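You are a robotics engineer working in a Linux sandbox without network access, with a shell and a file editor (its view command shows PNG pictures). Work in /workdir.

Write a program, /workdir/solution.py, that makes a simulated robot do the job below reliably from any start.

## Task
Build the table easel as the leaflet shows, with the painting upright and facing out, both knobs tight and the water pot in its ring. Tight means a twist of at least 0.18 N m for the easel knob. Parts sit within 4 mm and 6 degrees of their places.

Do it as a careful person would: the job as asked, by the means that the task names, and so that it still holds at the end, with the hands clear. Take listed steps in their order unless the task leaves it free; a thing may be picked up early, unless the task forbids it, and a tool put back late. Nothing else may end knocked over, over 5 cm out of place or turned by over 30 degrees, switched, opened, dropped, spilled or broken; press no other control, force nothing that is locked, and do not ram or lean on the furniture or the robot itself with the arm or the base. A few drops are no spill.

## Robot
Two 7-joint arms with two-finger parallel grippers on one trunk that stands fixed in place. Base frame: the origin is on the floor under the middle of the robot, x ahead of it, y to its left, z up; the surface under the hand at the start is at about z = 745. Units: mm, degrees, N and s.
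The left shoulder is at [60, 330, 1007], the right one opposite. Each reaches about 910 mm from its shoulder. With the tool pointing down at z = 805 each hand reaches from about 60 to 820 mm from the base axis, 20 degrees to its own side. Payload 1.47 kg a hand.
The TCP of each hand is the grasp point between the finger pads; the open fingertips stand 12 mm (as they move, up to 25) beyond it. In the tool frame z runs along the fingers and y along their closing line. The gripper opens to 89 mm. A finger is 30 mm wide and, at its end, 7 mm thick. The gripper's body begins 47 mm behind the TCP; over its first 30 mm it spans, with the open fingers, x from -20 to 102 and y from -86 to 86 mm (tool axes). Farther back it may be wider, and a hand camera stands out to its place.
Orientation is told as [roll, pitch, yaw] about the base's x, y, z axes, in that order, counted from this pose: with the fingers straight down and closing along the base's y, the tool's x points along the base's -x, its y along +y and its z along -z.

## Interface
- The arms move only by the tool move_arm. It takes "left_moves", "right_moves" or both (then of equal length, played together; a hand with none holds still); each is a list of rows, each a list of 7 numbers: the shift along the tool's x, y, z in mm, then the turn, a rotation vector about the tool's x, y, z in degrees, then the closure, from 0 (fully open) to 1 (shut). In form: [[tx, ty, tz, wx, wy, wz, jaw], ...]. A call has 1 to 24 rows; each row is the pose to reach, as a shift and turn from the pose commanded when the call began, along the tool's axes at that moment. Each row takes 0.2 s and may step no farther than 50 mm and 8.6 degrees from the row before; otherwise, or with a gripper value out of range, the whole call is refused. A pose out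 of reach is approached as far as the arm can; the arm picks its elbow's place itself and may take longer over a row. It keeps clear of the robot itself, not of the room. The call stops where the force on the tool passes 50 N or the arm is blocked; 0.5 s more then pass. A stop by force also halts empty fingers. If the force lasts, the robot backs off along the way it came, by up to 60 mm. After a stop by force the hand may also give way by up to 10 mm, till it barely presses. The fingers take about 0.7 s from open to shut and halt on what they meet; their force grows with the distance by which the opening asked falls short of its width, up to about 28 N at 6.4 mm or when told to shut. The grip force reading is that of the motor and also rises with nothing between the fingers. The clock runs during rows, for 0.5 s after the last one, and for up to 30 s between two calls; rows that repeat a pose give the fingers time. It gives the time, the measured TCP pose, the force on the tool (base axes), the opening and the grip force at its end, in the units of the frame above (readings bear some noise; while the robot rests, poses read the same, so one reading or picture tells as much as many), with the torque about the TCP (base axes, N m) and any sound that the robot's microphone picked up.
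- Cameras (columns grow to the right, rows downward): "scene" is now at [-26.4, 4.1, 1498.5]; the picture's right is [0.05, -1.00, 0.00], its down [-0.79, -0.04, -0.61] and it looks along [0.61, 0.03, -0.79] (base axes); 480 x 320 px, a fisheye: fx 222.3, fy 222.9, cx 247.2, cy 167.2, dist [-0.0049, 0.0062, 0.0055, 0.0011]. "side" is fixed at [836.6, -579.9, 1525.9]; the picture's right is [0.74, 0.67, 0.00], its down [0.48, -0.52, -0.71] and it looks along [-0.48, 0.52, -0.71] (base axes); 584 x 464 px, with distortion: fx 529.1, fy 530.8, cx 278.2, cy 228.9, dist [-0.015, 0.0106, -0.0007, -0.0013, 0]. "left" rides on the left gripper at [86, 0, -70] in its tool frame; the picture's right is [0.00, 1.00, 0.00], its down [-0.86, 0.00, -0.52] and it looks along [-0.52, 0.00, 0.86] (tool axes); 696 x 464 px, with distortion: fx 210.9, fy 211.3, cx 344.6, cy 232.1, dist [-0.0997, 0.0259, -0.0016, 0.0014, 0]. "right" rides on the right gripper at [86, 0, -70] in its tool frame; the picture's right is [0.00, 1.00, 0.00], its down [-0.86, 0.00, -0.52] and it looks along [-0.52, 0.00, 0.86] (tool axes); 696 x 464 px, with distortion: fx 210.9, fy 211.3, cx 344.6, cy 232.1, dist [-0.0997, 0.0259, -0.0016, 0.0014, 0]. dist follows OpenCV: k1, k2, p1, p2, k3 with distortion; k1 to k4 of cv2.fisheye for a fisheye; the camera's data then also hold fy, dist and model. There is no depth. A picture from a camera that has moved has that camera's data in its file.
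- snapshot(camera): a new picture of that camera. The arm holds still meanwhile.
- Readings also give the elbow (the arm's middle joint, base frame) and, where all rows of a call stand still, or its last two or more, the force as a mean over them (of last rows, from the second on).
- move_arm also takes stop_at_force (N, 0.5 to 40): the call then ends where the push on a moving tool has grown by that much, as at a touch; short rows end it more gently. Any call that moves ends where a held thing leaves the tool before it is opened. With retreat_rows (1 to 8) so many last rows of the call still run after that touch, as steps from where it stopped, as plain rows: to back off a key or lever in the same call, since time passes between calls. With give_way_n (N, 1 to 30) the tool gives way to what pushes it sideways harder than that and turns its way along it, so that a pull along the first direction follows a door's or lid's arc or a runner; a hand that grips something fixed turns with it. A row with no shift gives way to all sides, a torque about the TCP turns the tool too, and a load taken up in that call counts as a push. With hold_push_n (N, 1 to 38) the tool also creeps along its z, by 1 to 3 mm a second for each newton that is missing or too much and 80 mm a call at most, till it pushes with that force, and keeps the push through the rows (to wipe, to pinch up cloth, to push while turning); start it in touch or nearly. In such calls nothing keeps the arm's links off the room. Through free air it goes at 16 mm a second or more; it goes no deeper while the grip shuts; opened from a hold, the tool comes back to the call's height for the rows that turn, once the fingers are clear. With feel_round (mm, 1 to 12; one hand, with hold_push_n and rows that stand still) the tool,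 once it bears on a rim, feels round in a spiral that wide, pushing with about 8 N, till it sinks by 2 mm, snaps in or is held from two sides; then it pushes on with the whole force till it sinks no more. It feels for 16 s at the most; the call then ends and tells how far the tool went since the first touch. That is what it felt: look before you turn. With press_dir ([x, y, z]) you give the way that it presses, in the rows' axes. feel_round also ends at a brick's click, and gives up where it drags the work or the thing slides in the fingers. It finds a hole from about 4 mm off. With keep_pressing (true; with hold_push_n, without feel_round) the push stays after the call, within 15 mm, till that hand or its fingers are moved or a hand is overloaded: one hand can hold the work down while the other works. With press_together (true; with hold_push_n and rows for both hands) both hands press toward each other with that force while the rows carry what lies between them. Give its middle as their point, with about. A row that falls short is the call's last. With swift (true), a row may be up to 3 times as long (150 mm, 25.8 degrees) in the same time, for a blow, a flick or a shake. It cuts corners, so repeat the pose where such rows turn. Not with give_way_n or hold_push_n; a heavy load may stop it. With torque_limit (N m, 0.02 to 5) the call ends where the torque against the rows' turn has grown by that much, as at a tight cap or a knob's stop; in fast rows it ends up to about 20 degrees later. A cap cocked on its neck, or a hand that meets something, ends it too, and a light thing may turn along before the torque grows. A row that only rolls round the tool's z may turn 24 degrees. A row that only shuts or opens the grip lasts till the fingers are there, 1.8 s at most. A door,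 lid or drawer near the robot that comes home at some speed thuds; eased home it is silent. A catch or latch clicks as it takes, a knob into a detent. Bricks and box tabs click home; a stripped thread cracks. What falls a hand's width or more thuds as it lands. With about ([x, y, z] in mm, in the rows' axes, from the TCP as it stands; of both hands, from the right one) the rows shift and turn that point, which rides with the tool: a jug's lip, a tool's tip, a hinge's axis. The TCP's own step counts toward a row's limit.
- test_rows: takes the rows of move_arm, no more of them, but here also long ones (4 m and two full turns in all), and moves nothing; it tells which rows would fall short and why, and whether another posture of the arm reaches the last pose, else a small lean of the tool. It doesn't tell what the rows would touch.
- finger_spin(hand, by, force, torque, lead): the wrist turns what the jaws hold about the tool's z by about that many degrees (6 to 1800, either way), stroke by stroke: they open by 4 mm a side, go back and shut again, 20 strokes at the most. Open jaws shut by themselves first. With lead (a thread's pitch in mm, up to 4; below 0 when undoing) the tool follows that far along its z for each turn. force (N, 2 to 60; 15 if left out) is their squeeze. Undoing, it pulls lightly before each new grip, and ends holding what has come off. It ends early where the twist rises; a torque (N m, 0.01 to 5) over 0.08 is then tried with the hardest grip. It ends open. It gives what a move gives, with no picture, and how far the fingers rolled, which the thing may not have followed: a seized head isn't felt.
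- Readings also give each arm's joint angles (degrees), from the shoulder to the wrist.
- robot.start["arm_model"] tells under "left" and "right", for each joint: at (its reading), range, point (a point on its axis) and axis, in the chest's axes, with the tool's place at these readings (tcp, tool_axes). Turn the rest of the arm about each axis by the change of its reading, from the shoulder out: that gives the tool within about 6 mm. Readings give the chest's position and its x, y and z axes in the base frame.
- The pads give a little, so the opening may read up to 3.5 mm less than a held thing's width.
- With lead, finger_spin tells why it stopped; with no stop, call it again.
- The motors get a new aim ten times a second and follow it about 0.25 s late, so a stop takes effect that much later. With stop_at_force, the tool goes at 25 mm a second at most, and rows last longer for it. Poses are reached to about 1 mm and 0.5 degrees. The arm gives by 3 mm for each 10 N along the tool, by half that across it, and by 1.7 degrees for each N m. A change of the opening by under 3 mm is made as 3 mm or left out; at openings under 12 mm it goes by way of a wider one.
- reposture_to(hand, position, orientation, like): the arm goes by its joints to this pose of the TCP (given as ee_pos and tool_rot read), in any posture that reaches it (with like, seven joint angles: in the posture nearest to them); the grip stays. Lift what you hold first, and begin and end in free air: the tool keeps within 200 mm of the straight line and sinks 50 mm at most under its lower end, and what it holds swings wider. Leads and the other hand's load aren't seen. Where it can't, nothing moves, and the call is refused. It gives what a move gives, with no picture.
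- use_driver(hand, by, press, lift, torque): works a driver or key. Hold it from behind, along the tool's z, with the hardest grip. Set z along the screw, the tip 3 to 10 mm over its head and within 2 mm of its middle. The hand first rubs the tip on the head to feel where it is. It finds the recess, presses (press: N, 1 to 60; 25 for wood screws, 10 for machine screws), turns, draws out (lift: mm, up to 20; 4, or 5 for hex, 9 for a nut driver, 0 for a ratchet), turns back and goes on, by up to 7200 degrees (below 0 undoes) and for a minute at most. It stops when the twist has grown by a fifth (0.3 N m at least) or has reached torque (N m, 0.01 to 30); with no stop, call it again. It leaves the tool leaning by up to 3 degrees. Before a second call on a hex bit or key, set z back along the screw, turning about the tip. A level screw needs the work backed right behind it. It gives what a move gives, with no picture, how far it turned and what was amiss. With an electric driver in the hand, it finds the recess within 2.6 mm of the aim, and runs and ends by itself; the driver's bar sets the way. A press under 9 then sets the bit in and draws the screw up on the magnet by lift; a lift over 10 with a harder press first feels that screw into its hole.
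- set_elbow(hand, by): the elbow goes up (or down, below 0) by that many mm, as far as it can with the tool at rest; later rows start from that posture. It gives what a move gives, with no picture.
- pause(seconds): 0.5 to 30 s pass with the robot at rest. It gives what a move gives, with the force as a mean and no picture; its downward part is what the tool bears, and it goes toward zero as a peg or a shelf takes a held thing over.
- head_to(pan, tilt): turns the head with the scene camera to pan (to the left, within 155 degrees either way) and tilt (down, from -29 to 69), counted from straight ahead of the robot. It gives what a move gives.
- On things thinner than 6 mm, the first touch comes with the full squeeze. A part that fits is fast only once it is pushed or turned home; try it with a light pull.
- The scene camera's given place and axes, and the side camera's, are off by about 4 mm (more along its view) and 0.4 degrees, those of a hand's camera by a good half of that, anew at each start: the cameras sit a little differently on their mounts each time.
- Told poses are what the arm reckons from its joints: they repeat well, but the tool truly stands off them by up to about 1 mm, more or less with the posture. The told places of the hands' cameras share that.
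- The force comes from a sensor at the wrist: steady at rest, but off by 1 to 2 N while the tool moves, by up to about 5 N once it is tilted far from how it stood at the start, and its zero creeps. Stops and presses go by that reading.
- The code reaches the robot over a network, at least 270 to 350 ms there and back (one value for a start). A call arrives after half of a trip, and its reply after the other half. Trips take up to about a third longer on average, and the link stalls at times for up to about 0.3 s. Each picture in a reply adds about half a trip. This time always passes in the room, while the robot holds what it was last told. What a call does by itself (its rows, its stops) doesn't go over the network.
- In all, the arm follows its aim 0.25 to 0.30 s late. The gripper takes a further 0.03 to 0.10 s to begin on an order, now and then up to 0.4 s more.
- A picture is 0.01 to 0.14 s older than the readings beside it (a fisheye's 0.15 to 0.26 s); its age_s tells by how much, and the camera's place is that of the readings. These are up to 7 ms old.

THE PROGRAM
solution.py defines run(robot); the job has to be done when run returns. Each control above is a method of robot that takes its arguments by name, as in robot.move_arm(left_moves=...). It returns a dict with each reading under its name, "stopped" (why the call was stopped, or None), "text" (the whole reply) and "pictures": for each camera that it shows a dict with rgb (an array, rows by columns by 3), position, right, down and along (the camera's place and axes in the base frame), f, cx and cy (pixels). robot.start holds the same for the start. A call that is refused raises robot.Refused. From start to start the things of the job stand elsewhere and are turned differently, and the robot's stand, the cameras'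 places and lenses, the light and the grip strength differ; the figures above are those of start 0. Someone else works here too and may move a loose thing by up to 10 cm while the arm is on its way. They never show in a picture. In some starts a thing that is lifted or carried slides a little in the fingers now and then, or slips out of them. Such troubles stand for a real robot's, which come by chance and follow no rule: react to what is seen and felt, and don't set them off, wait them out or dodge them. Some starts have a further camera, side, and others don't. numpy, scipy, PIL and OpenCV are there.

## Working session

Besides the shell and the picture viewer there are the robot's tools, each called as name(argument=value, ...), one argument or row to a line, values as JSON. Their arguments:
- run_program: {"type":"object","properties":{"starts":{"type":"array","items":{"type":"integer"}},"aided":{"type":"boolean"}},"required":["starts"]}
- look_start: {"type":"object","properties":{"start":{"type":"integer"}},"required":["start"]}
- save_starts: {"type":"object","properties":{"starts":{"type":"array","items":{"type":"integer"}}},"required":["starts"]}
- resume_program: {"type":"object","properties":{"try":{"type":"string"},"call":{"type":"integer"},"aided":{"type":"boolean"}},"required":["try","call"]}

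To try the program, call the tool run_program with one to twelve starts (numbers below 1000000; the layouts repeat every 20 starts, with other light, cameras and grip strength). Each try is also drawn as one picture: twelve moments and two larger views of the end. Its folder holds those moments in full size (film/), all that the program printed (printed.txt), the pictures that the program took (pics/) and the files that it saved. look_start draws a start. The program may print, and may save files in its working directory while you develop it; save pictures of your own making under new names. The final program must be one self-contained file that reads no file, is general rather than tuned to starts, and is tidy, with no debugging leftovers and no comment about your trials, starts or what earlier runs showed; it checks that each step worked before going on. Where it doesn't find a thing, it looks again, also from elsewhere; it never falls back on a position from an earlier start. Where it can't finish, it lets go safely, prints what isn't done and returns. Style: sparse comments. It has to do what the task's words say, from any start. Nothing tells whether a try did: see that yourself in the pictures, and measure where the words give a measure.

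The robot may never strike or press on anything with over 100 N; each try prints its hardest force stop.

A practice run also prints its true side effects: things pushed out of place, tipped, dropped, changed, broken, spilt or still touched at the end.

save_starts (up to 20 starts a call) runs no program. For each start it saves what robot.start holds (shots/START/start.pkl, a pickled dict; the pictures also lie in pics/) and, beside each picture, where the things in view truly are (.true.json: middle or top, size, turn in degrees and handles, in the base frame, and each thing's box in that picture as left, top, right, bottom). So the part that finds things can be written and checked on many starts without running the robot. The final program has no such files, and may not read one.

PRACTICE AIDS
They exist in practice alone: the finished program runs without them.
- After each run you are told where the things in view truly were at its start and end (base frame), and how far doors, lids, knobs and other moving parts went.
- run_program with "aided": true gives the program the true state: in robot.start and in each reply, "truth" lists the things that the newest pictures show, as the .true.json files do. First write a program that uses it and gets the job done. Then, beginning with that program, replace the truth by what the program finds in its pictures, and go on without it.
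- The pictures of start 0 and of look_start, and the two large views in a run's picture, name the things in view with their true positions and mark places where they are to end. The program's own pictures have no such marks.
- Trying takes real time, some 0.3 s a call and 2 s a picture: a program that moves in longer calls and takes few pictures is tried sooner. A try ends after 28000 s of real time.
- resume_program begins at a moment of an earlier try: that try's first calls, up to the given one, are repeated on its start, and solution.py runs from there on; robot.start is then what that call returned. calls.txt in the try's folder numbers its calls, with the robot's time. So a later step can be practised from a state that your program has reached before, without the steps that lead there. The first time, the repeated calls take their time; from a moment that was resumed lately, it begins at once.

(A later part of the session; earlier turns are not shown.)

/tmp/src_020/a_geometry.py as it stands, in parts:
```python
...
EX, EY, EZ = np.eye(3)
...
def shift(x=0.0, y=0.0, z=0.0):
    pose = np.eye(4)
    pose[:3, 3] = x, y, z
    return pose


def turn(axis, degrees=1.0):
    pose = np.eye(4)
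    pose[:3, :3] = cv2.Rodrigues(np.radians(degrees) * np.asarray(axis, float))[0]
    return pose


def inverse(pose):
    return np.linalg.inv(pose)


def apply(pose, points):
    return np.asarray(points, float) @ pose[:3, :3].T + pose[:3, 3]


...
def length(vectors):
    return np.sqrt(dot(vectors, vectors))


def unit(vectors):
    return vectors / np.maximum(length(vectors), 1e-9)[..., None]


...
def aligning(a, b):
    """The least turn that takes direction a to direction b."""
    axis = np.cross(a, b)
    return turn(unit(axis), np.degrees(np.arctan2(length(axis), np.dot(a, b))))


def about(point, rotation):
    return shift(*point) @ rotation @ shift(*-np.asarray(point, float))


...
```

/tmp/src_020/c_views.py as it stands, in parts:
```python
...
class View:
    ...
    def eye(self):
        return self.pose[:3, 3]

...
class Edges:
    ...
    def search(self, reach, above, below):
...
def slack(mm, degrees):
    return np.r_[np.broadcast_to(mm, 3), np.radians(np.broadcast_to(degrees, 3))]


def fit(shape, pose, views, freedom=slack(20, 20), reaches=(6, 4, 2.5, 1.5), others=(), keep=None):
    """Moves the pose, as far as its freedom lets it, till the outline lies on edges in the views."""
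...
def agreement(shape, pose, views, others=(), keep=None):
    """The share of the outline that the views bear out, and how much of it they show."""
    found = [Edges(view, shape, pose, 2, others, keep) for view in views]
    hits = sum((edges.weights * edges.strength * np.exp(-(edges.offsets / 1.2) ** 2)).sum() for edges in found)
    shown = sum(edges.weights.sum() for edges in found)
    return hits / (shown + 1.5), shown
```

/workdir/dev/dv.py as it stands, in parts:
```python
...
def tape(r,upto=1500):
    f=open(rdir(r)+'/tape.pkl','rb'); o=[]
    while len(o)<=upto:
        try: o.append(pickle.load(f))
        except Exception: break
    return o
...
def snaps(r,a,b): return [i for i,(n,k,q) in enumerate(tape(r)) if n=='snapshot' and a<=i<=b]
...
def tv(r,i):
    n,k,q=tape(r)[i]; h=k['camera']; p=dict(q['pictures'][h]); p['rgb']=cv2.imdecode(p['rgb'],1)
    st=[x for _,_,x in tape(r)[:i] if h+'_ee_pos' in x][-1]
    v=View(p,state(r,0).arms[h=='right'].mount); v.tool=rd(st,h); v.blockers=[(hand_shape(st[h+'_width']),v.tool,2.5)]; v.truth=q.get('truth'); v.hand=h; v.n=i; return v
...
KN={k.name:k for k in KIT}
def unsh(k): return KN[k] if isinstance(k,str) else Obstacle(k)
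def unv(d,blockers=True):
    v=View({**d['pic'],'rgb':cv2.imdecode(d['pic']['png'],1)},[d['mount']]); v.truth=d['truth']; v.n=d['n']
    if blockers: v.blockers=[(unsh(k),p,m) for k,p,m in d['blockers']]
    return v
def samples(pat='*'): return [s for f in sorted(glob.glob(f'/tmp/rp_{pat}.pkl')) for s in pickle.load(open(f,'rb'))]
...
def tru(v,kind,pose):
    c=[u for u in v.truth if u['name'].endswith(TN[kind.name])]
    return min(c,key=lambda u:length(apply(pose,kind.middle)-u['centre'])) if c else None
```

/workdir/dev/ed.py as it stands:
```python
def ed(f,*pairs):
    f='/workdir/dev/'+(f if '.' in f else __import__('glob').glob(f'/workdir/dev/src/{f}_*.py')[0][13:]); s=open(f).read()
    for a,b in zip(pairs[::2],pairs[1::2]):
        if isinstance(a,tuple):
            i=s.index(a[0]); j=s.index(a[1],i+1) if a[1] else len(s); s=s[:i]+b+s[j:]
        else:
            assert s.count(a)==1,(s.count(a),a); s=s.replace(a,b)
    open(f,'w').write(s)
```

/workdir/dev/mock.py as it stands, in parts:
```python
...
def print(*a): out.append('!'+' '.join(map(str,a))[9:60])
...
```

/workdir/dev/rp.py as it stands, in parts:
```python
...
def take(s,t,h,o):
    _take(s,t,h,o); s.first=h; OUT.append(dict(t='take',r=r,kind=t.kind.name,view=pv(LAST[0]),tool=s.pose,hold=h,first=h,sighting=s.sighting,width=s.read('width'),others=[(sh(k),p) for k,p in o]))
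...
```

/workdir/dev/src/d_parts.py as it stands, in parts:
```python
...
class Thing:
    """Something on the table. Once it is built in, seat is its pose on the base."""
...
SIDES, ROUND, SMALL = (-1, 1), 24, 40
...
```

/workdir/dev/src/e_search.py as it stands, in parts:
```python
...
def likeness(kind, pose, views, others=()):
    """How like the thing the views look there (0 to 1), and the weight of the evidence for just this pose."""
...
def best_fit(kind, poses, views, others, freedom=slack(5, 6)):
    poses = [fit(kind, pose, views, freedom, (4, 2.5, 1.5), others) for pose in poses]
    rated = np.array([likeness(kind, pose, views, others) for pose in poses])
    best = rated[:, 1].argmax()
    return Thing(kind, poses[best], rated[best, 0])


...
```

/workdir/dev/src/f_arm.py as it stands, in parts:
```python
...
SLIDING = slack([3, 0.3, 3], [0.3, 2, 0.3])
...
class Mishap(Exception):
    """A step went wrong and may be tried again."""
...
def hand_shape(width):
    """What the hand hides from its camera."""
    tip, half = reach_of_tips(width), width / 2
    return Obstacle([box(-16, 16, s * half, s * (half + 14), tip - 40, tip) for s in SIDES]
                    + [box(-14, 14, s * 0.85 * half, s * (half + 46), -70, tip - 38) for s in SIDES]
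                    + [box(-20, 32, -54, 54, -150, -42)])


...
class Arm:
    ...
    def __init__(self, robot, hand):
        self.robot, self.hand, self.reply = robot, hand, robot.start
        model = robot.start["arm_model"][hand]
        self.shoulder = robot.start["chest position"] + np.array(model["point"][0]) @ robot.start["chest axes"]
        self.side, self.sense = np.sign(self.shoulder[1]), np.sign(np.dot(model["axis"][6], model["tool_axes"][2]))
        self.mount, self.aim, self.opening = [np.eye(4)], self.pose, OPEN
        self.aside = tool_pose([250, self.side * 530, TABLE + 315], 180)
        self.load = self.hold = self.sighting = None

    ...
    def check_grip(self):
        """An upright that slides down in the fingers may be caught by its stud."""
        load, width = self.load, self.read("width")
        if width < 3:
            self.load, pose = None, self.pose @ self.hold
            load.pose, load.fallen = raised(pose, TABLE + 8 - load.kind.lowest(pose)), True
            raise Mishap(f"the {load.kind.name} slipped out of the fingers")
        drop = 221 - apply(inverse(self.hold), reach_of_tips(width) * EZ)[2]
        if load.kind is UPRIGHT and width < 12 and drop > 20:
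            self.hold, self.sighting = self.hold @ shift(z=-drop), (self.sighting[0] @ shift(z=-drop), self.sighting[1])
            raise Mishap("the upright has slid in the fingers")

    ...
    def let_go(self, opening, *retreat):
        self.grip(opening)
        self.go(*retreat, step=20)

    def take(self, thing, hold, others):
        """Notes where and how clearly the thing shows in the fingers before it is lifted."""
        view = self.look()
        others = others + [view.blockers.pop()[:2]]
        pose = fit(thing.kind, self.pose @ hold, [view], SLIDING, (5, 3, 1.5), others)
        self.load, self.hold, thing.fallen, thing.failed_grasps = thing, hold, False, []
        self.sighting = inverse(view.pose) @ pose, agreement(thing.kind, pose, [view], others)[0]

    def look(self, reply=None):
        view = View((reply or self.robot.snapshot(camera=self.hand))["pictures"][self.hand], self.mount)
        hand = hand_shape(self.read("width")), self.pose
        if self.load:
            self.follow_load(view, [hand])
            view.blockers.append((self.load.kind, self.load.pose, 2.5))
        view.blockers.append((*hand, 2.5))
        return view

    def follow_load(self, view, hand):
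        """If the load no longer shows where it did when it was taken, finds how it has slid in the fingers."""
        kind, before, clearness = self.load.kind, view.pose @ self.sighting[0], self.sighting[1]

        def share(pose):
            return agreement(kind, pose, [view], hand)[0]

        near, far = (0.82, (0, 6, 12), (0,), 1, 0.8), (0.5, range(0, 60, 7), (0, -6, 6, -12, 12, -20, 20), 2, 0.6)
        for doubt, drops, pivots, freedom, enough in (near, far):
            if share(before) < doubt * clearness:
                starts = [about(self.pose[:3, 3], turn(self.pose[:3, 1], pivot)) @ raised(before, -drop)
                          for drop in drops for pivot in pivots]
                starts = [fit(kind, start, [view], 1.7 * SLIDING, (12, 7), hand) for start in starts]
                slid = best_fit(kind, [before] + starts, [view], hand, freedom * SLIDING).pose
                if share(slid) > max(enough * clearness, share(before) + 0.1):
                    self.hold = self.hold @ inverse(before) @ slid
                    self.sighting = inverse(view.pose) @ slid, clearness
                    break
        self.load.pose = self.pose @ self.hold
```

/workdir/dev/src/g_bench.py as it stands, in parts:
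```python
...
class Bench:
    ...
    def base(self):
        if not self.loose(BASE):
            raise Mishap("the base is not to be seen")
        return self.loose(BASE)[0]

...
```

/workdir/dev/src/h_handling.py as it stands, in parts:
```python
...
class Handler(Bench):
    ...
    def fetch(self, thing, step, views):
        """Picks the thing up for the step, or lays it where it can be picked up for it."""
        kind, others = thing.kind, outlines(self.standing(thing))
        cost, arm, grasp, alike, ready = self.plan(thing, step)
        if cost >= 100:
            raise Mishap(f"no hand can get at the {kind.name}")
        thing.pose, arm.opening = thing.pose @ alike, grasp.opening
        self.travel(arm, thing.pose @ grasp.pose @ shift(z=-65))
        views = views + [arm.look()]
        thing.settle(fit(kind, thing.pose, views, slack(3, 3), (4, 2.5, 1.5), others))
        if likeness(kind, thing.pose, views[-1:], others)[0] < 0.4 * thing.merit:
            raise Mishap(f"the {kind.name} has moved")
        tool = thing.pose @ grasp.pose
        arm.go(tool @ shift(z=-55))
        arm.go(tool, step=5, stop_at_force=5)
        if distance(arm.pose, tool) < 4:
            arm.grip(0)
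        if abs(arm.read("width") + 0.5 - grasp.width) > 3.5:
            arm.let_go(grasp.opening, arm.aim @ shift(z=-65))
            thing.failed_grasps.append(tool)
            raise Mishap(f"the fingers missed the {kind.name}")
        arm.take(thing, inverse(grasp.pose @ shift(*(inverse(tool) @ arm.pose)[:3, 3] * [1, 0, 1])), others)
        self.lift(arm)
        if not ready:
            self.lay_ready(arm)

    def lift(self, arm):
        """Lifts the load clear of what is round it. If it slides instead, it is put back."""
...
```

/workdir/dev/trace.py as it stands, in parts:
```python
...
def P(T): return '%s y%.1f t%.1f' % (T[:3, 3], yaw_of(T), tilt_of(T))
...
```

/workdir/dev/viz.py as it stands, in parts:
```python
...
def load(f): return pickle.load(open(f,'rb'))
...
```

```bash
cd /workdir/dev; cat rp.py trace.py; ls /tmp/rp_*; cat mock.py
```

```text
import sys,pickle,cv2,warnings,os; warnings.simplefilter('ignore')
r=sys.argv[1]; a,b=r.split('_'); d=f'/workdir/runs/{int(a):03d}_start{b}'
exec(open(d+'/solution.py').read().split('# ======== dev harness')[0])
f=open(d+'/tape.pkl','rb'); N=[-1]; TRUTH=[None]
def nxt():
    n,k,q=pickle.load(f); N[0]+=1
    for p in q['pictures'].values(): p['png']=p['rgb']; p['rgb']=cv2.imdecode(p['rgb'],1)
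    if n=='snapshot': TRUTH[0]=q.get('truth')
    return n,q
class R:
    class Refused(Exception): pass
    start=nxt()[1]
    def __getattr__(s,name):
        def call(**k):
            n,q=nxt(); assert n==name,(n,name,N); return q
        return call
_vi=View.__init__
def vi(s,p,m): _vi(s,p,m); s.pic={k:v for k,v in p.items() if k!='rgb'}; s.truth=TRUTH[0]; s.n=N[0]
View.__init__=vi
def sh(k): return k.name if isinstance(k,Kind) else k.hull
def pv(v): return dict(pic=v.pic,mount=v.mount[0],blockers=[(sh(k),p,m) for k,p,m in v.blockers],truth=v.truth,n=v.n)
OUT=[]
_look=Arm.look; LAST=[0]
def look(s,*a):
    h,sg=s.hold,s.sighting; v=_look(s,*a); LAST[0]=v
    if s.load: OUT.append(dict(t='held',r=r,kind=s.load.kind.name,view=pv(v),tool=s.pose,hold=h,after=s.hold,first=s.first,sighting=sg,width=s.read('width')))
    return v
Arm.look=look
_take=Arm.take
def take(s,t,h,o):
    _take(s,t,h,o); s.first=h; OUT.append(dict(t='take',r=r,kind=t.kind.name,view=pv(LAST[0]),tool=s.pose,hold=h,first=h,sighting=s.sighting,width=s.read('width'),others=[(sh(k),p) for k,p in o]))
Arm.take=take
_loc=Bench.locate
def loc(s,arm,t,yaw):
    p,fl=t.pose,t.fallen; vs=_loc(s,arm,t,yaw); OUT.append(dict(t='loc',r=r,kind=t.kind.name,views=[pv(v) for v in vs],before=p,pose=t.pose,merit=t.merit,fallen=fl,others=[(sh(x.kind),x.pose) for x in s.standing(t)])); return vs
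Bench.locate=loc
_ts=Bench.take_stock; C=[0]
def ts(*a,**k):
    C[0]+=1; assert C[0]<6; return _ts(*a,**k)
Bench.take_stock=ts
print=lambda *a:0
try: run(R())
except (EOFError,AssertionError) as e: sys.stderr.write(repr(e))
pickle.dump(OUT,open(f'/tmp/rp_{r}.pkl','wb')); sys.stderr.write(f'{r} {N} {len(OUT)}\n')


# ======== dev harness
import pickle, time, os, traceback, builtins
np.set_printoptions(suppress=True, linewidth=220, precision=1)
_T0 = time.time(); _LOG = None; _N = [0, 0.0]
def L(*a):
    global _LOG
    if _LOG is None: _LOG = open(globals().get('LOGFILE', 'log.txt'), 'w')
    builtins.print(f'[{_N[0]} {_N[1]:.0f}s]', *a, file=_LOG, flush=True)
def print(*a):
    L('!!', *a); builtins.print(_N[0], str(a[0]).replace('Held up: ', '')[:110])
def P(T): return '%s y%.1f t%.1f' % (T[:3, 3], yaw_of(T), tilt_of(T))
def D(a, b):
    d = inverse(a) @ b; return '%s%s' % (d[:3, 3], turn_vector(d))
NAMES = {'base': 'base', 'upright': 'upright', 'riser': 'block', 'ledge': 'ledge', 'painting': 'painting', 'clamp bar': 'bar', 'head rail': 'rail', 'knob': 'knob', 'water pot': 'pot', 'board': 'board'}
_TRUTH = []
def TR(t):
    c = [u for u in _TRUTH if u['name'].endswith(NAMES[t.kind.name])]
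    if not c: return ''
    u = min(c, key=lambda u: length(t.middle - u['centre']))
    return 'TRUE d%s y%s t%s' % (t.middle - u['centre'], u['yaw'], u['tilt'])
def TH(t): return '%s %s y%.1f t%.1f m%.2f %s' % (t.kind.name, t.middle, yaw_of(t.pose), tilt_of(t.pose), t.merit, TR(t))
class Spy:
    def __init__(s, robot):
        s.r, s.start, s.Refused = robot, robot.start, robot.Refused
        s.f = open(globals().get('TAPE', 'tape.pkl'), 'wb'); s.keep('start', {}, robot.start)
    def keep(s, name, kw, r):
        q = dict(r); q['pictures'] = {k: {**p, 'rgb': cv2.imencode('.png', p['rgb'])[1]} for k, p in (r.get('pictures') or {}).items() if k in HANDS}
        pickle.dump((name, kw, q), s.f); s.f.flush()
    def __getattr__(s, name):
        def call(**kw):
            _N[0] += 1
            if _N[1] > globals().get('MAXT', 1500) or time.time() - _T0 > globals().get('MAXR', 3000): builtins.print('GUARD'); raise KeyboardInterrupt
            r = getattr(s.r, name)(**kw); _N[1] = r.get('t', _N[1]); s.keep(name, kw, r)
            if r.get('truth') and name == 'snapshot': _TRUTH[:] = r['truth']
            if name not in ('snapshot', 'test_rows'):
                h = kw.get('hand') or ('left' if 'left_moves' in kw else 'right'); rows = kw.get(h + '_moves', ())
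                st = r['stopped'] or ''
                L('  ', h[0], name[:4], len(rows), {k[:6]: v for k, v in kw.items() if 'moves' not in k} or '', np.array(r[h + '_ee_pos']), np.array(r[h + '_tool_rot']), 'F', np.array(r[h + '_wrist_force']), 'Mz', r[h + '_moment'][2], 'w', r[h + '_width'], 'J', np.array(r[h + '_joint angles'][4:]).astype(int), 'TOUCH' if 'as much as was asked' in st else st[:200])
            return r
        return call
def spy(cls, name, before=None, after=None):
    f = getattr(cls, name)
    def g(*a, **k):
        b = before(*a, **k) if before else None
        try: r = f(*a, **k)
        except Mishap:
            if name == 'locate': after(None, b, *a, **k)
            raise
        if after: after(r, b, *a, **k)
        return r
    setattr(cls, name, g)
def _look(v, b, arm, view, hand):
    L('HELD', 'SLID ' + D(b, arm.hold) if b is not arm.hold else '', '%.2f/%.2f' % (agreement(arm.load.kind, view.pose @ arm.sighting[0], [view], hand)[0], arm.sighting[1]), TR(arm.load))
spy(Arm, 'follow_load', lambda arm, *a: arm.hold, _look)
spy(Bench, 'take_stock', None, lambda r, b, s, chart, kinds, **k: [L('STOCK', TH(t)) for kind in kinds for t in s.loose(kind)])
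def _acc(s, part, step):
    e = inverse(s.base.pose @ step.seat) @ part.pose; L('ACCEPT?', apply(e, part.kind.middle) - part.kind.middle, 't%.1f' % tilt_of(e), 'merits %.2f %.2f' % _PM[0], TR(part))
_PM = [(0, 0)]
def polish(t, *a, _f=polish):
    r = _f(t, *a); _PM[0] = (t.merit, r.merit); return r
spy(Builder, 'accept', _acc)
spy(Bench, 'calibrate', None, lambda r, b, s, arm: L('CALIB', arm.hand, D(np.eye(4), arm.mount[0]), TH(s.base)))
spy(Bench, 'locate', lambda s, arm, t, *a: t.middle, lambda r, b, s, arm, t, *a: L('LOCATE', t.middle - b, TH(t)))
spy(Bench, 'check_base', lambda s, *a: s.base.pose, lambda r, b, s, arm, views: L('BASE', r, D(b, s.base.pose), '%.2f %d' % agreement(BASE, s.base.pose, views, outlines(s.standing(s.base))), TR(s.base)))
spy(Bench, 'check_studs', None, lambda r, b, s, views: L('STUDS', *[apply(u.seat, [0, 0, 237.5])[:2] for u in s.built_in(UPRIGHT)], *['%.2f %d' % agreement(STUD, u.pose, views, outlines(s.standing(u))) for u in s.built_in(UPRIGHT)]))
spy(Handler, 'plan', None, lambda r, b, s, t, step: L('PLAN %.1f' % r[0], r[1].hand, 'g%.1f' % r[2].cost, lean_and_yaw(t.pose @ r[3] @ r[2].pose), r[4]))
KINDS = {k: v for k, v in globals().items() if isinstance(v, Kind)}
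class _Pk(pickle.Pickler):
    def persistent_id(s, o):
        if isinstance(o, Spy): return 'robot'
        if isinstance(o, Kind): return [k for k, v in KINDS.items() if v is o][0]
        if isinstance(o, View): return 'none'
        if isinstance(o, type) and o in (Arm, Thing, Obstacle, Step): return o.__name__
_STEP = [0]
def _do(s, step):
    L('=== STEP', _STEP[0], step.kind.name, step.seat[:3, 3], 'cpu %.0f' % time.process_time())
    with open(f'state{_STEP[0]}.pkl', 'wb') as f: _Pk(f).dump((s.__dict__, _N[0]))
    _STEP[0] += 1
    if _STEP[0] > globals().get('STOP', 99): raise KeyboardInterrupt
def persist(action, *a, _f=persist):
    if a:
        s, step = action.__self__, a[0]
        if any(distance(p.seat, step.seat) < 8 for p in s.built_in(step.kind)): return
        _do(s, step)
    elif 'RESUME' in globals(): return
    _f(action, *a)
    if a: L('DONE', *[TH(t) for t in s.built_in(step.kind)])
_RNG = []; _DROPPED = set()
def _drive(s, arm, goal, _f=Bench.drive):
    if not _RNG: _RNG.append(np.random.default_rng(int(abs(arm.robot.start['left_ee_pos'][0]) * 10) + globals().get('SEED', 0)))
    if arm.load and id(arm.load) not in _DROPPED and 'DROP' in globals():
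        _DROPPED.add(id(arm.load))
        if _RNG[0].random() < DROP.get(arm.load.kind, 0):
            poses = s.route(arm, goal); arm.play(poses[:max(1, int(len(poses) * _RNG[0].uniform(0.15, 1)))])
            L('DROP', arm.load.kind.name, apply(arm.pose @ arm.hold, arm.load.kind.middle))
            jaw = 1 - (arm.read('width') + 5) / OPEN
            arm.call(arm.robot.move_arm, **{arm.hand + '_moves': [[0, 0, 0, 0, 0, 0, jaw]] * 4}); arm.play([arm.aim])
    return _f(s, arm, goal)
Bench.drive = _drive
def restore(robot, f):
    class U(pickle.Unpickler):
        def persistent_load(s, k): return robot if k == 'robot' else None if k == 'none' else globals()[k]
    b = Builder.__new__(Builder); d, _N[0] = U(open(f, 'rb')).load(); b.__dict__.update(d); return b
_run = run
def run(robot):
    robot = Spy(robot); cv2.setNumThreads(1)
    try:
        if 'RESUME' in globals():
            b = restore(robot, f'/workdir/runs/{RESUME[0]}/state{RESUME[1]}.pkl'); _STEP[0] = RESUME[1]
            for a in b.arms:
                a.reply = robot.start
                if distance(a.aim, a.pose) > 3: a.aim = a.pose
            if 'FIX' in globals(): FIX(b)
            Builder.__init__ = lambda s, robot: s.__dict__.update(b.__dict__)
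        _run(robot)
    except KeyboardInterrupt: pass
    except Exception as e:
        L(traceback.format_exc()); builtins.print('EXC', repr(e)[:150])
    L('END cpu %.0f' % time.process_time(), __import__('resource').getrusage(0).ru_maxrss // 1000, 'MB'); builtins.print('steps', _STEP[0])
/tmp/rp_22_61.pkl
/tmp/rp_22_65.pkl
/tmp/rp_22_66.pkl
/tmp/rp_22_72.pkl
/tmp/rp_22_73.pkl
/tmp/rp_22_74.pkl
/tmp/rp_22_75.pkl
/tmp/rp_22_78.pkl
import glob,sys,pickle,time
import os; os.chdir('/workdir'); sys.path.insert(0,'/workdir'); from tr import truth
for _f in sorted(glob.glob('/workdir/dev/src/*.py')): exec(compile(open(_f).read(),_f,'exec'))
np.set_printoptions(suppress=True,linewidth=200,precision=0)
NM={'base':BASE,'upright':UPRIGHT,'painting':PAINTING,'ledge':LEDGE,'bar':CLAMP,'rail':RAIL,'block':RISER,'pot':POT,'knob':KNOB}
def alltruth(n):
    s=n%20; T=truth(s)
    for f in glob.glob(f'/workdir/runs/01[23]_start{s}/*1.pkl'): T+=pickle.load(open(f,'rb'))['truth']
    T=[dict(t) for t in {(t['name'],*t['centre']):t for t in T}.values()]
    for t in T:
        if n//20%2: t['centre']=[t['centre'][0],-t['centre'][1],t['centre'][2]]; t['yaw']=180-t.get('yaw',0)
        if n//40%2 and t['name'].endswith('base'): t['yaw']+=180
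    return T
class Robot:
    Refused=ZeroDivisionError
    def __init__(s,n):
        s.n=n; s.start=pickle.load(open(f'/workdir/shots/{n%20}/start.pkl','rb')); s.st=dict(s.start); s.t=0; s.warn=[]
    def move_arm(s,**kw):
        h='left' if 'left_moves' in kw else 'right'; arm=s.b.arms[h=='right']; a=arm.pose; roll=arm.roll; prev=np.eye(4)
        for r in kw[h+'_moves']:
            d=placed(turn(r[3:6]),r[:3]); assert distance(d,prev)<=50 and (angle_between(d,prev)<=8.6 or (angle_between(d,prev)<=24 and distance(d,prev)<1e-3)),(distance(d,prev),angle_between(d,prev)); prev=d
            p=a@d; _,ro,lim=arm.posture(p[None]); old=roll; roll+=wrap(ro[0]-roll)
            if s.t>12 and (abs(roll)>163 or lim[0,:4].max()>=1): s.warn.append((int(roll),int(lim[0].argmax())))
        s.t+=.2*len(kw[h+'_moves'])+.85
        st=s.st=dict(s.st); st[h+'_ee_pos']=p[:3,3]; st[h+'_tool_rot']=Rotation.from_matrix((p@DOWN)[:3,:3]).as_euler('xyz',degrees=True); st[h+'_joint angles']=[0]*6+[roll*arm.sense]
        st[h+'_width']=max(88.8*(1-r[6]),s.w if r[6]>.99 else 0); st['stopped']=None; return st
    def snapshot(s,camera): return s.st
    def set_elbow(s,**k): return s.st
def survey(b):
    for arm in b.arms: b.park(arm)
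    b.fixtures=[]
    for t in alltruth(R.n):
        n=t['name'].split()[-1]
        if n in NM:
            k=NM[n]; p=flat(t['centre'],t['yaw'])@turn(EY,round(t['tilt']/90)*90)@shift(*-k.middle); b.parts.append(Thing(k,p,.7))
        if n=='board': b.boards.append(Thing(BOARD,flat([*t['centre'][:2],745],t['yaw'])))
        if n=='leaflet': b.fixtures.append(Thing(LEAFLET,flat(t['centre'],t['yaw'])@shift(0,-96,-133)@turn(EX,62)))
        if n=='t-shirt': b.fixtures.append(Thing(Obstacle([box(-80,80,-90,115,0,75)]),shift(*t['centre'][:2],745)))
    b.parts+=[Thing(SLOT,p.pose) for p in b.loose(PAINTING)]
    a,c=[u.pose[:3,3] for u in b.loose(UPRIGHT)]; b.parts.append(Thing(HOLDER,flat([*(a+c)[:2]/2,753],heading(a-c))))
    b.spots=[p for p in lattice([box(330,760,-480,480,745,745)],48) if all(gap_to(BOARD.hull,apply(inverse(o.pose),[p]))>45 for o in b.boards)]+[apply(o.pose,[x,y,8]) for o in b.boards for x in range(-80,81,40) for y in (-62,62)]
    return True
Bench.survey=survey
fit=lambda shape,pose,*a,**k:pose; likeness=lambda *a,**k:(.7,1); agreement=lambda *a,**k:(.8,100); polish=lambda t,*a,**k:t; sweep=lambda s,p,*a:p[0]
View=lambda *a:type('V',(),{'blockers':[],'pose':np.eye(4)})()
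Chart=lambda *a:type('C',(),{'top':np.zeros(1),'find':lambda *a:[]})()
Arm.follow_load=lambda a,*b:setattr(a.load,'pose',a.pose@a.hold)
Builder.screw_on=lambda s,arm,home: arm.put(home)
Builder.press_home=lambda s,arm,home,f=0: arm.put(home)
_plan=Handler.plan; _do=persist
def plan(s,t,step):
    r=_plan(s,t,step); R.w=r[2].width; R.pl.append('%s%.0f/%d%s'%(r[1].hand[0],r[0],180-tilt_of(t.pose@r[3]@r[2].pose),'' if r[4] else '*')); R.worst=max(R.worst,r[0]+50*(not r[4])); return r
def persist(f,*a):
    R.pl=[]; R.warn=[]; R.worst=0
    try: _do(f,*a)
    finally:
        if a and (R.warn or R.worst>9): out.append(a[0].kind.name[:2]+':'+','.join(R.pl[1::2][:3] or R.pl[:1])+(str(R.warn[0]) if R.warn else ''))
Handler.plan=plan
_init=Bench.__init__; _park=Bench.park
def init(s,r): _init(s,r); r.b=s
def park(s,a):
    try: _park(s,a)
    except Mishap: out.append('PARK'); raise
Bench.__init__=init; Bench.park=park
import builtins
def print(*a): out.append('!'+' '.join(map(str,a))[9:60])
if __name__=='__main__':
  for n in eval(sys.argv[1]):
    R=Robot(n); R.w=0; out=[]; t0=time.time()
    run(R)
    if len(out)>1: builtins.print(n,*dict.fromkeys(o for o in out if 'is built' not in o),flush=True)
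```

```bash
cd /workdir/dev; cat > t16.py <<'E'
from dv import *
S=samples(); G=[]
for s in S:
    if s['t']=='take': G.append([s])
    elif s['t']=='held': G[-1].append(s)
class A(Arm):
    pose=None
    def __init__(s): s.load=None; s.hand='h'
    def read(s,n): return s.w
    def look(s):
        view=unv(s.s['view'],False); hand=hand_shape(s.w),s.pose; s.v=view
        if s.load: s.follow_load(view,[hand])
        view.blockers.append((*hand,2.5)); return view
    def set(a,s): a.s,a.pose,a.w=s,s['tool'],s['width']
for name in KN:
  for g in G:
    if g[0]['kind']!=name: continue
    kind=KN[name]; a=A(); a.set(g[0]); t=Thing(kind,a.pose@g[0]['first'],.7)
    a.take(t,g[0]['first'],[(unsh(k),p) for k,p in g[0]['others']]); o=[]; last=None
    for s in g:
        if s['t']=='held': a.set(s); h=a.hold; a.look()
        else: h=a.hold
        u=tru(a.v,kind,a.pose@a.hold)
        if u is None: continue
        e=np.round(apply(a.pose@a.hold,kind.middle)-u['centre']).astype(int)
        if last is None or abs(e-last).max()>1.5 or h is not a.hold:
            o.append('%d%s%s'%(a.v.n,'S' if h is not a.hold else '',str(e).replace('  ',' '))); last=e
    if len(o)>1 or abs(last).max()>2 or a.sighting[1]<.5: print(name[:4],s['r'][3:],'c%.2f'%a.sighting[1],*o)
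E
python3 t16.py
```

```text
upri 65 c0.56 57[ 0 0 -1] 63[-2 0 -1]
upri 72 c0.65 57[-1 2 -1] 62[ 1 1 -1]
upri 74 c0.67 56[0 1 0] 61[ 0 -1 1]
upri 74 c0.71 84[1 1 0] 89[ 0 -1 1]
upri 75 c0.48 56[0 0 1]
pain 61 c0.73 202[0 0 0] 206S[ 0 1 -6]
pain 75 c0.28 193[0 1 0]
pain 78 c0.75 191[ 1 -1 0] 197S[ 0 0 -2]
ledg 74 c0.71 163[0 0 1] 165[15 0 74]
ledg 74 c0.71 196[0 0 1] 200S[0 0 0]
ledg 75 c0.66 164[ 0 -1 0] 169S[0 0 0]
ledg 78 c0.67 165[1 0 0] 167[-1 -1 0] 173[0 1 0]
clam 61 c0.76 229[0 0 0] 233S[0 0 0] 235S[ 0 0 -1]
clam 65 c0.70 216[ 0 0 -2] 224[ 0 -1 0]
clam 66 c0.35 268[ 0 -81  0] 272[ 3 -81 -1] 328[-41 -69  0]
clam 74 c0.72 251[-1 -1 -1] 255S[ 0 -1 -1]
clam 75 c0.69 222[0 1 1] 231[-2 3 1]
clam 78 c0.76 218[0 0 0] 226S[0 1 2]
head 61 c0.81 256[ 0 0 -1] 260S[ 0 1 -2]
head 72 c0.66 254[ 1 0 -3]
head 73 c0.66 241[0 0 0] 246[-1 0 -2]
head 74 c0.58 280[ 0 -1 -2] 285S[-1 -3 -2] 341S[-1 -2 -2]
head 75 c0.75 250[-1 0 -3]
wate 61 c0.60 552[-1 0 -1] 559[ 1 1 -1]
wate 65 c0.49 553[0 1 0] 560[ 1 -1 1]
wate 75 c0.40 496[-1 1 1]
wate 78 c0.51 601[0 0 0] 608[0 1 2]
rise 65 c0.65 109[ 0 -1 0] 117S[-1 -2 0]
rise 65 c0.63 135[0 1 0] 142S[ 1 1 -1]
rise 66 c0.49 135[ 0 1 -1] 140S[ 0 1 -1]
rise 66 c0.68 158[0 1 0] 165S[-1 1 -1]
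rise 66 c0.39 186[0 1 1] 191S[ 0 2 -2]
rise 72 c0.50 140[-1 1 0] 144[1 1 0]
rise 73 c0.39 133[0 0 0]
rise 75 c0.52 137[-1 0 1] 143[1 0 2]
knob 61 c0.40 282[ 0 0 -1]
knob 61 c0.60 300[ 0 0 -2] 302[0 0 0] 304[-1 0 -2]
knob 61 c0.42 427[ 0 2 -1] 431[-2 -1 0]
knob 61 c0.39 448[ 0 0 -1] 452S[ 0 -1 -1] 456[-2 0 -1]
knob 65 c0.33 274[-1 0 0]
knob 65 c0.42 292[-1 0 -1]
knob 65 c0.11 418[ 0 0 -1]
knob 66 c0.48 405[0 1 1]
knob 66 c0.49 510[ 0 1 -2] 515[ 0 -1 -1]
knob 73 c0.48 269[ 0 0 -1]
knob 73 c0.43 374[ 0 0 -1]
knob 74 c0.26 392[0 0 0]
knob 75 c0.45 277[ 1 1 -1]
knob 75 c0.49 384[ 0 0 -1] 391[1 1 1] 393[-1 0 0]
knob 78 c0.45 273[-1 0 1]
knob 78 c0.86 297[0 1 1] 299S[-2 0 -1] 302[2 1 0] 306[ 2 2 -2]
knob 78 c0.43 410[-1 0 -1] 412S[-4 -3 -2] 415[ 3 3 -2]
knob 78 c0.60 491[-1 0 0] 493S[ 0 1 -1]
```

```bash
cd /workdir/dev; cat > t17.py <<'E'
from dv import *
for s in samples():
    if s['t']!='loc': continue
    kind=KN[s['kind']]; V=[unv(v) for v in s['views']]; O=[(unsh(k),p) for k,p in s['others']]; P=s['pose']
    ax=np.abs(P[2,:3]).argmax(); up=P[:3,ax]*np.sign(P[2,ax]); tilt=np.degrees(np.arccos(up[2]))
    if tilt<2.5: continue
    mid=apply(P,kind.middle); Lv=about(mid,aligning(up,EZ))@P
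    sight=unit(mid-np.mean([v.eye for v in V],0))
    q=best_fit(kind,[shift(*d*sight)@Lv for d in (0,-3,3)],V,O,slack(5,0.05+6*np.eye(3)[ax]))
    u=tru(V[-1],kind,P)
    print(s['r'],V[-1].n,s['kind'],'t%.1f'%tilt,'true',u['tilt'],'m %.2f -> %.2f'%(s['merit'],q.merit),mid-u['centre'],q.middle-u['centre'],s['fallen'])
E
python3 t17.py
```

```text
22_61 250 head rail t9.4 true 0 m 0.68 -> 0.69 [ 0.02  0.14 -0.2 ] [ 0.49  0.11 -0.26] False
22_61 418 knob tnan true 0 m 0.77 -> 0.76 [ 0.14  0.94 -0.76] [ 0.16  0.9  -0.35] True
22_65 129 riser t16.1 true 17 m 0.72 -> 0.51 [-0.68  0.57 -0.49] [-0.79  3.09 -0.89] False
22_66 152 riser t23.2 true 23 m 0.62 -> 0.42 [-0.52  1.25 -0.82] [-0.24  2.47 -0.54] False
22_66 339 clamp bar t8.2 true 8 m 0.77 -> 0.49 [-0.22  1.44  0.09] [-0.56  0.34  3.5 ] False
22_66 343 clamp bar t8.1 true 8 m 0.80 -> 0.49 [-0.35  1.31  0.24] [-0.43  1.21  3.47] False
22_66 372 head rail t8.3 true 0 m 0.69 -> 0.69 [-0.74  0.52 -0.32] [-0.34  0.46 -0.41] False
22_72 218 clamp bar t7.9 true 8 m 0.83 -> 0.44 [-0.94  0.3  -0.77] [-0.23  1.17 -3.73] False
22_72 246 head rail t20.3 true 0 m 0.61 -> 0.65 [-0.04  1.09  3.04] [-0.61  1.29  0.13] False
22_72 274 knob tnan true 0 m 0.84 -> 0.81 [-0.59  0.51  0.09] [-0.76  0.62 -0.43] False
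22_72 497 water pot tnan true 0 m 0.40 -> 0.38 [-0.27  0.58 -1.46] [ 0.08  0.66 -2.29] False
22_73 127 riser t9.7 true 14 m 0.55 -> 0.46 [-0.79 -0.3  -1.68] [-1.16  0.82 -3.09] False
22_73 208 clamp bar t12.1 true 12 m 0.77 -> 0.36 [ 0.13 -0.45 -1.05] [ 0.6  -0.54 -1.23] False
22_73 262 knob tnan true 0 m 0.70 -> 0.67 [-0.55 -0.24 -0.03] [-0.55 -0.31 -0.02] False
22_74 272 head rail t9.7 true 0 m 0.65 -> 0.65 [-0.41 -0.85 -0.37] [ 0.06 -1.19 -0.66] False
22_74 350 head rail t10.0 true 0 m 0.78 -> 0.86 [-0.62 -0.74 -0.7 ] [-0.45 -1.17 -1.47] False
22_75 244 head rail t9.4 true 0 m 0.61 -> 0.61 [-2.45  0.05  0.52] [-2.02 -0.11  0.5 ] False
22_75 490 water pot tnan true 0 m 0.36 -> 0.35 [-1.55  0.63 -1.26] [-1.61  0.5  -0.8 ] False
22_78 239 head rail t13.3 true 0 m 0.65 -> 0.69 [-0.7   0.2   0.18] [ 0.02  0.23 -0.12] False
22_78 267 knob tnan true 0 m 0.78 -> 0.76 [-0.75  0.48  0.14] [-0.71  0.57  0.03] False
22_78 404 knob t9.5 true 0 m 0.84 -> 0.81 [-0.43 -0.48 -0.39] [-0.36 -0.4  -0.11] False
22_78 485 knob tnan true 0 m 0.77 -> 0.77 [-0.54  0.2   0.11] [-0.63  0.18  0.13] False/workdir/dev/t17.py:5: RuntimeWarning: invalid value encountered in arccos
  ax=np.abs(P[2,:3]).argmax(); up=P[:3,ax]*np.sign(P[2,ax]); tilt=np.degrees(np.arccos(up[2]))
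```

```bash
cd /workdir/dev; python3 - <<'E'
from ed import ed
ed('e','''def polish(thing, views, others):''','''def levelled(thing, views, others):
    """The thing lying flat on a face, unless the views clearly show that it leans."""
    axis = np.eye(3)[np.abs(thing.pose[2, :3]).argmax()]
    up = thing.pose[:3, :3] @ axis
    pose = about(thing.middle, aligning(up, np.sign(up[2]) * EZ)) @ thing.pose
    level = best_fit(thing.kind, [pose], views, others, slack(5, 0.05 + 6 * axis))
    return level if level.merit > 0.9 * thing.merit else thing


def polish(thing, views, others):''',
'''    return Thing(kind, thing.pose, thing.merit, fallen)
''','''    thing = levelled(thing, views, others)
    return Thing(kind, thing.pose, thing.merit, fallen)
''')
ed('d',('''
    def settle(self, pose):''','''

def circle'''),'')
ed('g','thing.settle(best.pose)','thing.pose = best.pose')
ed('h','''        thing.settle(fit(kind, thing.pose, views, slack(3, 3), (4, 2.5, 1.5), others))
''','''        thing.pose = levelled(best_fit(kind, [thing.pose], views, others, slack(3, 3)), views, others).pose
''')
ed('i','''        seen = best_fit(part.kind, [self.base.pose @ step.seat], views, others, slack(1.5, 1.5))
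''','''        seen = best_fit(part.kind, [self.base.pose @ step.seat], views, others, slack(1.5, 1.5))
''','part.settle(seen.pose)','part.pose = seen.pose')
E
cat > t18.py <<'E'
from dv import *
import collections
R=collections.defaultdict(list)
for f in sorted(glob.glob('/tmp/rp_*.pkl')):
  tape.cache_clear()
  for s in pickle.load(open(f,'rb')):
    if s['t']=='loc' and s['kind']!='base': l=s
    if s['t']!='take': continue
    kind=KN[s['kind']]; V=[unv(v) for v in l['views']]; O=[(unsh(k),p) for k,p in s['others']]
    i=snaps(s['r'],0,s['view']['n']-1)[-1]; v=tv(s['r'],i); V.append(v)
    t=levelled(best_fit(kind,[l['pose']],V,O,slack(3,3)),V,O)
    u=tru(v,kind,t.pose); e=length(t.middle-u['centre'])
    R[kind.name].append('%.2f/%.2f%s'%(likeness(kind,t.pose,[v],O)[0]/l['merit'],s['sighting'][1]/l['merit'],'(%d)'%e if e>3 else ''))
for k in R: print(k,*R[k])
E
python3 t18.py
```

```text
upright 0.69/1.04 0.96/1.17 1.00/1.17 0.77/0.90 0.86/1.22 0.77/1.26 0.80/0.96 0.85/1.13 1.01/1.42 0.81/1.18 0.94/1.33 0.99/1.35 0.70/1.14 0.75/0.81 0.71/1.30 0.95/1.12 0.91/1.05
riser 1.01/0.87 1.08/1.00 1.03/0.80 0.53/0.88 0.97/0.75 1.10/0.76 0.59/1.10 0.80/0.54 0.91/0.89 0.89/0.67 0.82/0.95 1.03/0.71 0.98/0.90 1.00/0.83 0.95/0.80 0.82/0.70 0.97/0.87 1.06/0.95
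ledge 0.94/0.87 0.95/0.87 0.96/0.93 0.99/0.94 1.06/1.10 0.97/1.00 0.98/0.96 0.96/0.94 1.01/0.97 1.01/0.94
painting 0.98/2.01 0.64/1.52 0.93/1.44 0.98/1.81 0.86/1.35 1.01/1.91 0.93/0.78 0.85/1.67
clamp bar 0.90/0.91 0.80/0.90 0.91/0.43 0.90/0.88 0.89/0.90 0.85/0.91 0.91/0.90 0.88/0.92 0.91/0.96
head rail 1.20/1.19 0.97/1.15 1.16/1.13 1.07/1.08 0.98/1.00 0.66/0.88 1.04/1.06 1.16/1.22 1.23/1.12
knob 0.90/0.53 0.82/0.71 1.12/0.55 0.72/0.47 0.93/0.47 1.01/0.60 0.70/0.14 0.64/0.68 0.76/0.70 0.95/0.72 0.91/0.80 1.03/0.68 0.86/0.53 0.72/0.32 0.60/0.67 0.72/0.62 0.77/0.58 0.87/1.09 0.91/0.52 1.00/0.78
water pot 0.88/1.44 1.03/1.59 0.91/1.30 0.71/1.29 0.95/1.31 1.15/1.10 0.92/1.36
```

```bash
cd /workdir/dev; python3 - <<'E'
from ed import ed
ed('h',('''        if abs(arm.read("width") + 0.5 - grasp.width) > 3.5:''','''        self.lift(arm)
'''),'''        held = abs(arm.read("width") + 0.5 - grasp.width) < 3.5
        if held:
            clearness = arm.take(thing, inverse(grasp.pose @ shift(*(inverse(tool) @ arm.pose)[:3, 3] * [1, 0, 1])), others)
            held = clearness > 0.6 * thing.merit or kind.radius < SMALL or thing.failed_grasps
        if not held:
            arm.let_go(grasp.opening, arm.aim @ shift(z=-65))
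            thing.failed_grasps.append(tool)
            raise Mishap(f"the fingers missed the {kind.name}")
        thing.fallen, thing.failed_grasps = False, []
''')
ed('f',('''    def take(self''','''    def look(self'''),'''    def take(self, thing, hold, others):
        """Notes where the thing shows in the fingers before it is lifted. Tells how clearly."""
        view = self.look()
        others = others + [view.blockers.pop()[:2]]
        pose = fit(thing.kind, self.pose @ hold, [view], SLIDING, (5, 3, 1.5), others)
        self.load, self.hold, self.sighting = thing, hold, inverse(view.pose) @ pose
        self.clearness = agreement(thing.kind, pose, [view], others)[0]
        return self.clearness

''',
'self.load = self.hold = self.sighting = None','self.load = self.hold = self.sighting = self.clearness = None',
'self.hold @ shift(z=-drop), (self.sighting[0] @ shift(z=-drop), self.sighting[1])','self.hold @ shift(z=-drop), self.sighting @ shift(z=-drop)',
('''        kind, before, clearness = self.load.kind''',None),'''        kind, before, tool = self.load.kind, view.pose @ self.sighting, self.pose

        def share(pose):
            return agreement(kind, pose, [view], hand)[0]

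        def slide(drop, pivot):
            return about(tool[:3, 3], turn(tool[:3, 1], pivot)) @ shift(z=-drop)

        near, far = (0.82, (0, 6, 12), (0,), 1, 0.8), (0.5, range(0, 60, 7), (0, -6, 6, -12, 12, -20, 20), 2, 0.6)
        for doubt, drops, pivots, freedom, enough in (near, far):
            if share(before) < doubt * self.clearness:
                starts = [fit(kind, slide(drop, pivot) @ before, [view], 1.7 * SLIDING, (12, 7), hand)
                          for drop in drops for pivot in pivots]
                slid = best_fit(kind, [before] + starts, [view], hand, freedom * SLIDING).pose
                if share(slid) > max(enough * self.clearness, share(before) + 0.1):
                    drop = (apply(before, kind.middle) - apply(slid, kind.middle))[2]
                    change = slide(drop, 0) if kind.radius < SMALL else slid @ inverse(before)
                    self.hold, self.sighting = inverse(tool) @ change @ tool @ self.hold, inverse(view.pose) @ slid
                    break
        self.load.pose = tool @ self.hold
''')
ed('trace.py','view.pose @ arm.sighting[0], [view], hand)[0], arm.sighting[1])','view.pose @ arm.sighting, [view], hand)[0], arm.clearness)')
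E
sed -i 's/a.sighting\[1\]/a.clearness/g' t16.py; python3 t16.py | grep S; cd ..; ./lg 22_74 160 172 m | cut -c1-260
```

```text
pain 61 c0.73 202[0 0 0] 206S[ 0 1 -6]
pain 78 c0.75 191[ 1 -1 0] 197S[ 0 0 -2]
ledg 74 c0.71 196[0 0 1] 200S[0 0 0]
ledg 75 c0.66 164[ 0 -1 0] 169S[0 0 0]
clam 61 c0.76 229[0 0 0] 233S[0 0 0] 235S[ 0 0 -1]
clam 74 c0.72 251[-1 -1 -1] 255S[ 0 -1 -1]
clam 78 c0.76 218[0 0 0] 226S[0 1 2]
head 61 c0.81 256[ 0 0 -1] 260S[ 0 1 -2]
head 74 c0.58 280[ 0 -1 -2] 285S[-1 -3 -2] 341S[-1 -2 -2]
rise 65 c0.65 109[ 0 -1 0] 117S[-1 -1 0]
rise 65 c0.63 135[0 1 0] 142S[ 0 0 -1]
rise 66 c0.49 135[ 0 1 -1] 140S[ 0 0 -1]
rise 66 c0.68 158[0 1 0] 165S[ 0 0 -1]
rise 66 c0.39 186[0 1 1] 191S[ 0 0 -2]
knob 61 c0.39 448[ 0 0 -1] 452S[ 0 0 -1]
knob 78 c0.86 297[0 1 1] 299S[ 0 1 -1]
knob 78 c0.43 410[-1 0 -1] 412S[-1 -1 -2] 417[ 1 0 -3] 419[ 1 1 -1] 446[ 1 1 -3]
knob 78 c0.60 491[-1 0 0] 493S[ 0 1 -1]
161 l 11 {5} [439.1 271.1 779.1] [0.1 -0.2 86.2] w 75.9 
165 HELD 0.05/0.71 TRUE d[15.2 0.4 73.6] y-94 t0
166 l 24 {2.5} [439.1 271.2 801.5] [0.2 -0.1 86.1] w 0 TOUCH
166 !! Held up: the ledge slipped out of the fingers.
166 PLAN 3.1 left g0 [0.1 0.2 0 86.1] True
```

```bash
cd /workdir; grep -h -E "^\[[0-9]+ [0-9]+s\]    [lr] " runs/02[0-2]*/log.txt | grep -v TOUCH | grep -E "\] [a-zA-Z]{3}" | sed -E 's/.* w ([0-9.]+) J \[[^]]*\] /\1 /' | awk '{w=$1; $1=""; if($0!="") print $0, "|", int(w)}' | sed -E 's/[0-9]+ (N|mm)/X/g; s/row [0-9]+/row/' | sort | uniq -c | sort -rn | cut -c1-230 | head -30; for r in 61 75; do grep -n -E "STEP (8|9|10)|torque" runs/022_start$r/log.txt | tail -40 | cut -c1-150 | grep -E "STEP"; done
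```

```text
     21  stopped in row (right hand): the torque grew by the amount asked; the commanded pose is now the measured one | 27
     10  stopped in row (left hand): the force on the tool passed its limit at X (the readings are from after the stop); the commanded pose is now the measured one | 5
      7  stopped in row (left hand): the held thing left the tool; the commanded pose is now the measured one | 0
      5  stopped in row (left hand): the torque grew by the amount asked; the commanded pose is now the measured one | 27
      4  stopped in row (right hand): the torque grew by the amount asked; the commanded pose is now the measured one | 28
      1  stopped in row (left hand): the held thing left the tool; the commanded pose is now the measured one | 13
292:[272 498s] === STEP 8 knob [ 55.  14. 232.] cpu 47
413:[391 717s] === STEP 9 knob [-55.  14. 232.] cpu 52
560:[542 1016s] === STEP 10 water pot [  0. -61.   6.] cpu 68
287:[266 503s] === STEP 8 knob [-55.  14. 232.] cpu 32
395:[371 701s] === STEP 9 knob [ 55.  14. 232.] cpu 34
513:[486 928s] === STEP 10 water pot [  0. -61.   6.] cpu 38
```

```bash
cd /workdir; cat > dev/kn.py <<'E'
import sys,glob,re
for f in sorted(glob.glob(f'/workdir/runs/{sys.argv[1]}*/log.txt')):
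    o=[];on=False
    for l in open(f):
        if '=== STEP' in l or '!!' in l:
            if o: print(f.split('/')[-2][-3:],''.join(o))
            o=[];on=False
        m=re.search(r'move (\d+) (\{.*\})? .*F \[(.*?)\] Mz (\S+) w (\S+)',l)
        if m:
            if 'torque' in (m[2] or ''): on='twist' in l or 'torque against' in l or len(l.split('] ')[-1])>30; o.append(' [%s]'%m[4] if on else '.')
            elif on and m[1]=='4': o.append(' '+m[4][1:4])
            else: on=False
        if 'DONE knob' in l: o.append(' | '+' '.join(re.findall(r'knob \[.*?(\S+)\] .*?d\[.*?(\S+) ?\]',l)[-1]))
E
python3 dev/kn.py 022
```

```text
Traceback (most recent call last):
  File "/workdir/dev/kn.py", line 13, in <module>
    if 'DONE knob' in l: o.append(' | '+' '.join(re.findall(r'knob \[.*?(\S+)\] .*?d\[.*?(\S+) ?\]',l)[-1]))
                                                 ~~~~~~~~~~~~~~~~~~~~~~~~~~~~~~~~~~~~~~~~~~~~~~~~~~~~~^^^^
IndexError: list index out of range
```

```bash
cd /workdir; sed -i '$d' dev/kn.py; python3 dev/kn.py 022; ls runs/022_start61; grep -i -h -E "knob" runs/022_start{61,75}/*.txt | grep -v "^\[" | head
```

```text
t61 ............. [-0.08] .15 .25 .29
t61 ............. [-0.05] .06 .09 .09 .14 .21 .26
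t65 ............. [-0.09] .06 .1 .18 .17 .19 .2 .18 .13 .07 .06 .06 [-0.12] .06 .11 .15 .17 .19 .19 .17 .13 .07 .06 .06
t65 .............. [-0.09] .1 .15 .15 .18 .17 .14 .1 .05 .05 .04 .18 [-0.08] .17 .12 .05 .04 .0 .14 .17 .17 .16 .12 .08
t66 ............. [-0.1] .06 .12 .17 .22 .28
t66 ............. [-0.07] .1 .08 .07 .13 .19 .23 .26
t72 ............. [-0.05] .1 .11 .11 .16 .23 .28
t72 ............. [-0.11] .12 .11 .15 .21 .28
t73 ............. [-0.03] .12 .2 .25
t73 ............. [-0.14] .21 .26
t74 ............. [-0.04] .04 .04 .1 .15 .13 .1 .07 .16 .21 .27
t75 ............. [-0.17] .09 .11 .11 .13 .16 .24
t75 ............. [-0.1] .07 .12 .11 .08 .09 .1 .17 .23 .19 .21 .22
t78 ............. [-0.05] .03 .04 .05 .05 .06 .1 .13 .15 .19 .24 .24
t78 ............. [-0.14] .22 .22 .18 .13 .09 .11 .13 .28
calls.txt
film
film.png
log.txt
pics
printed.txt
solution.py
state0.pkl
state1.pkl
state10.pkl
state2.pkl
state3.pkl
state4.pkl
state5.pkl
state6.pkl
state7.pkl
state8.pkl
state9.pkl
tape.pkl
392 the knob is no longer where it was.
```

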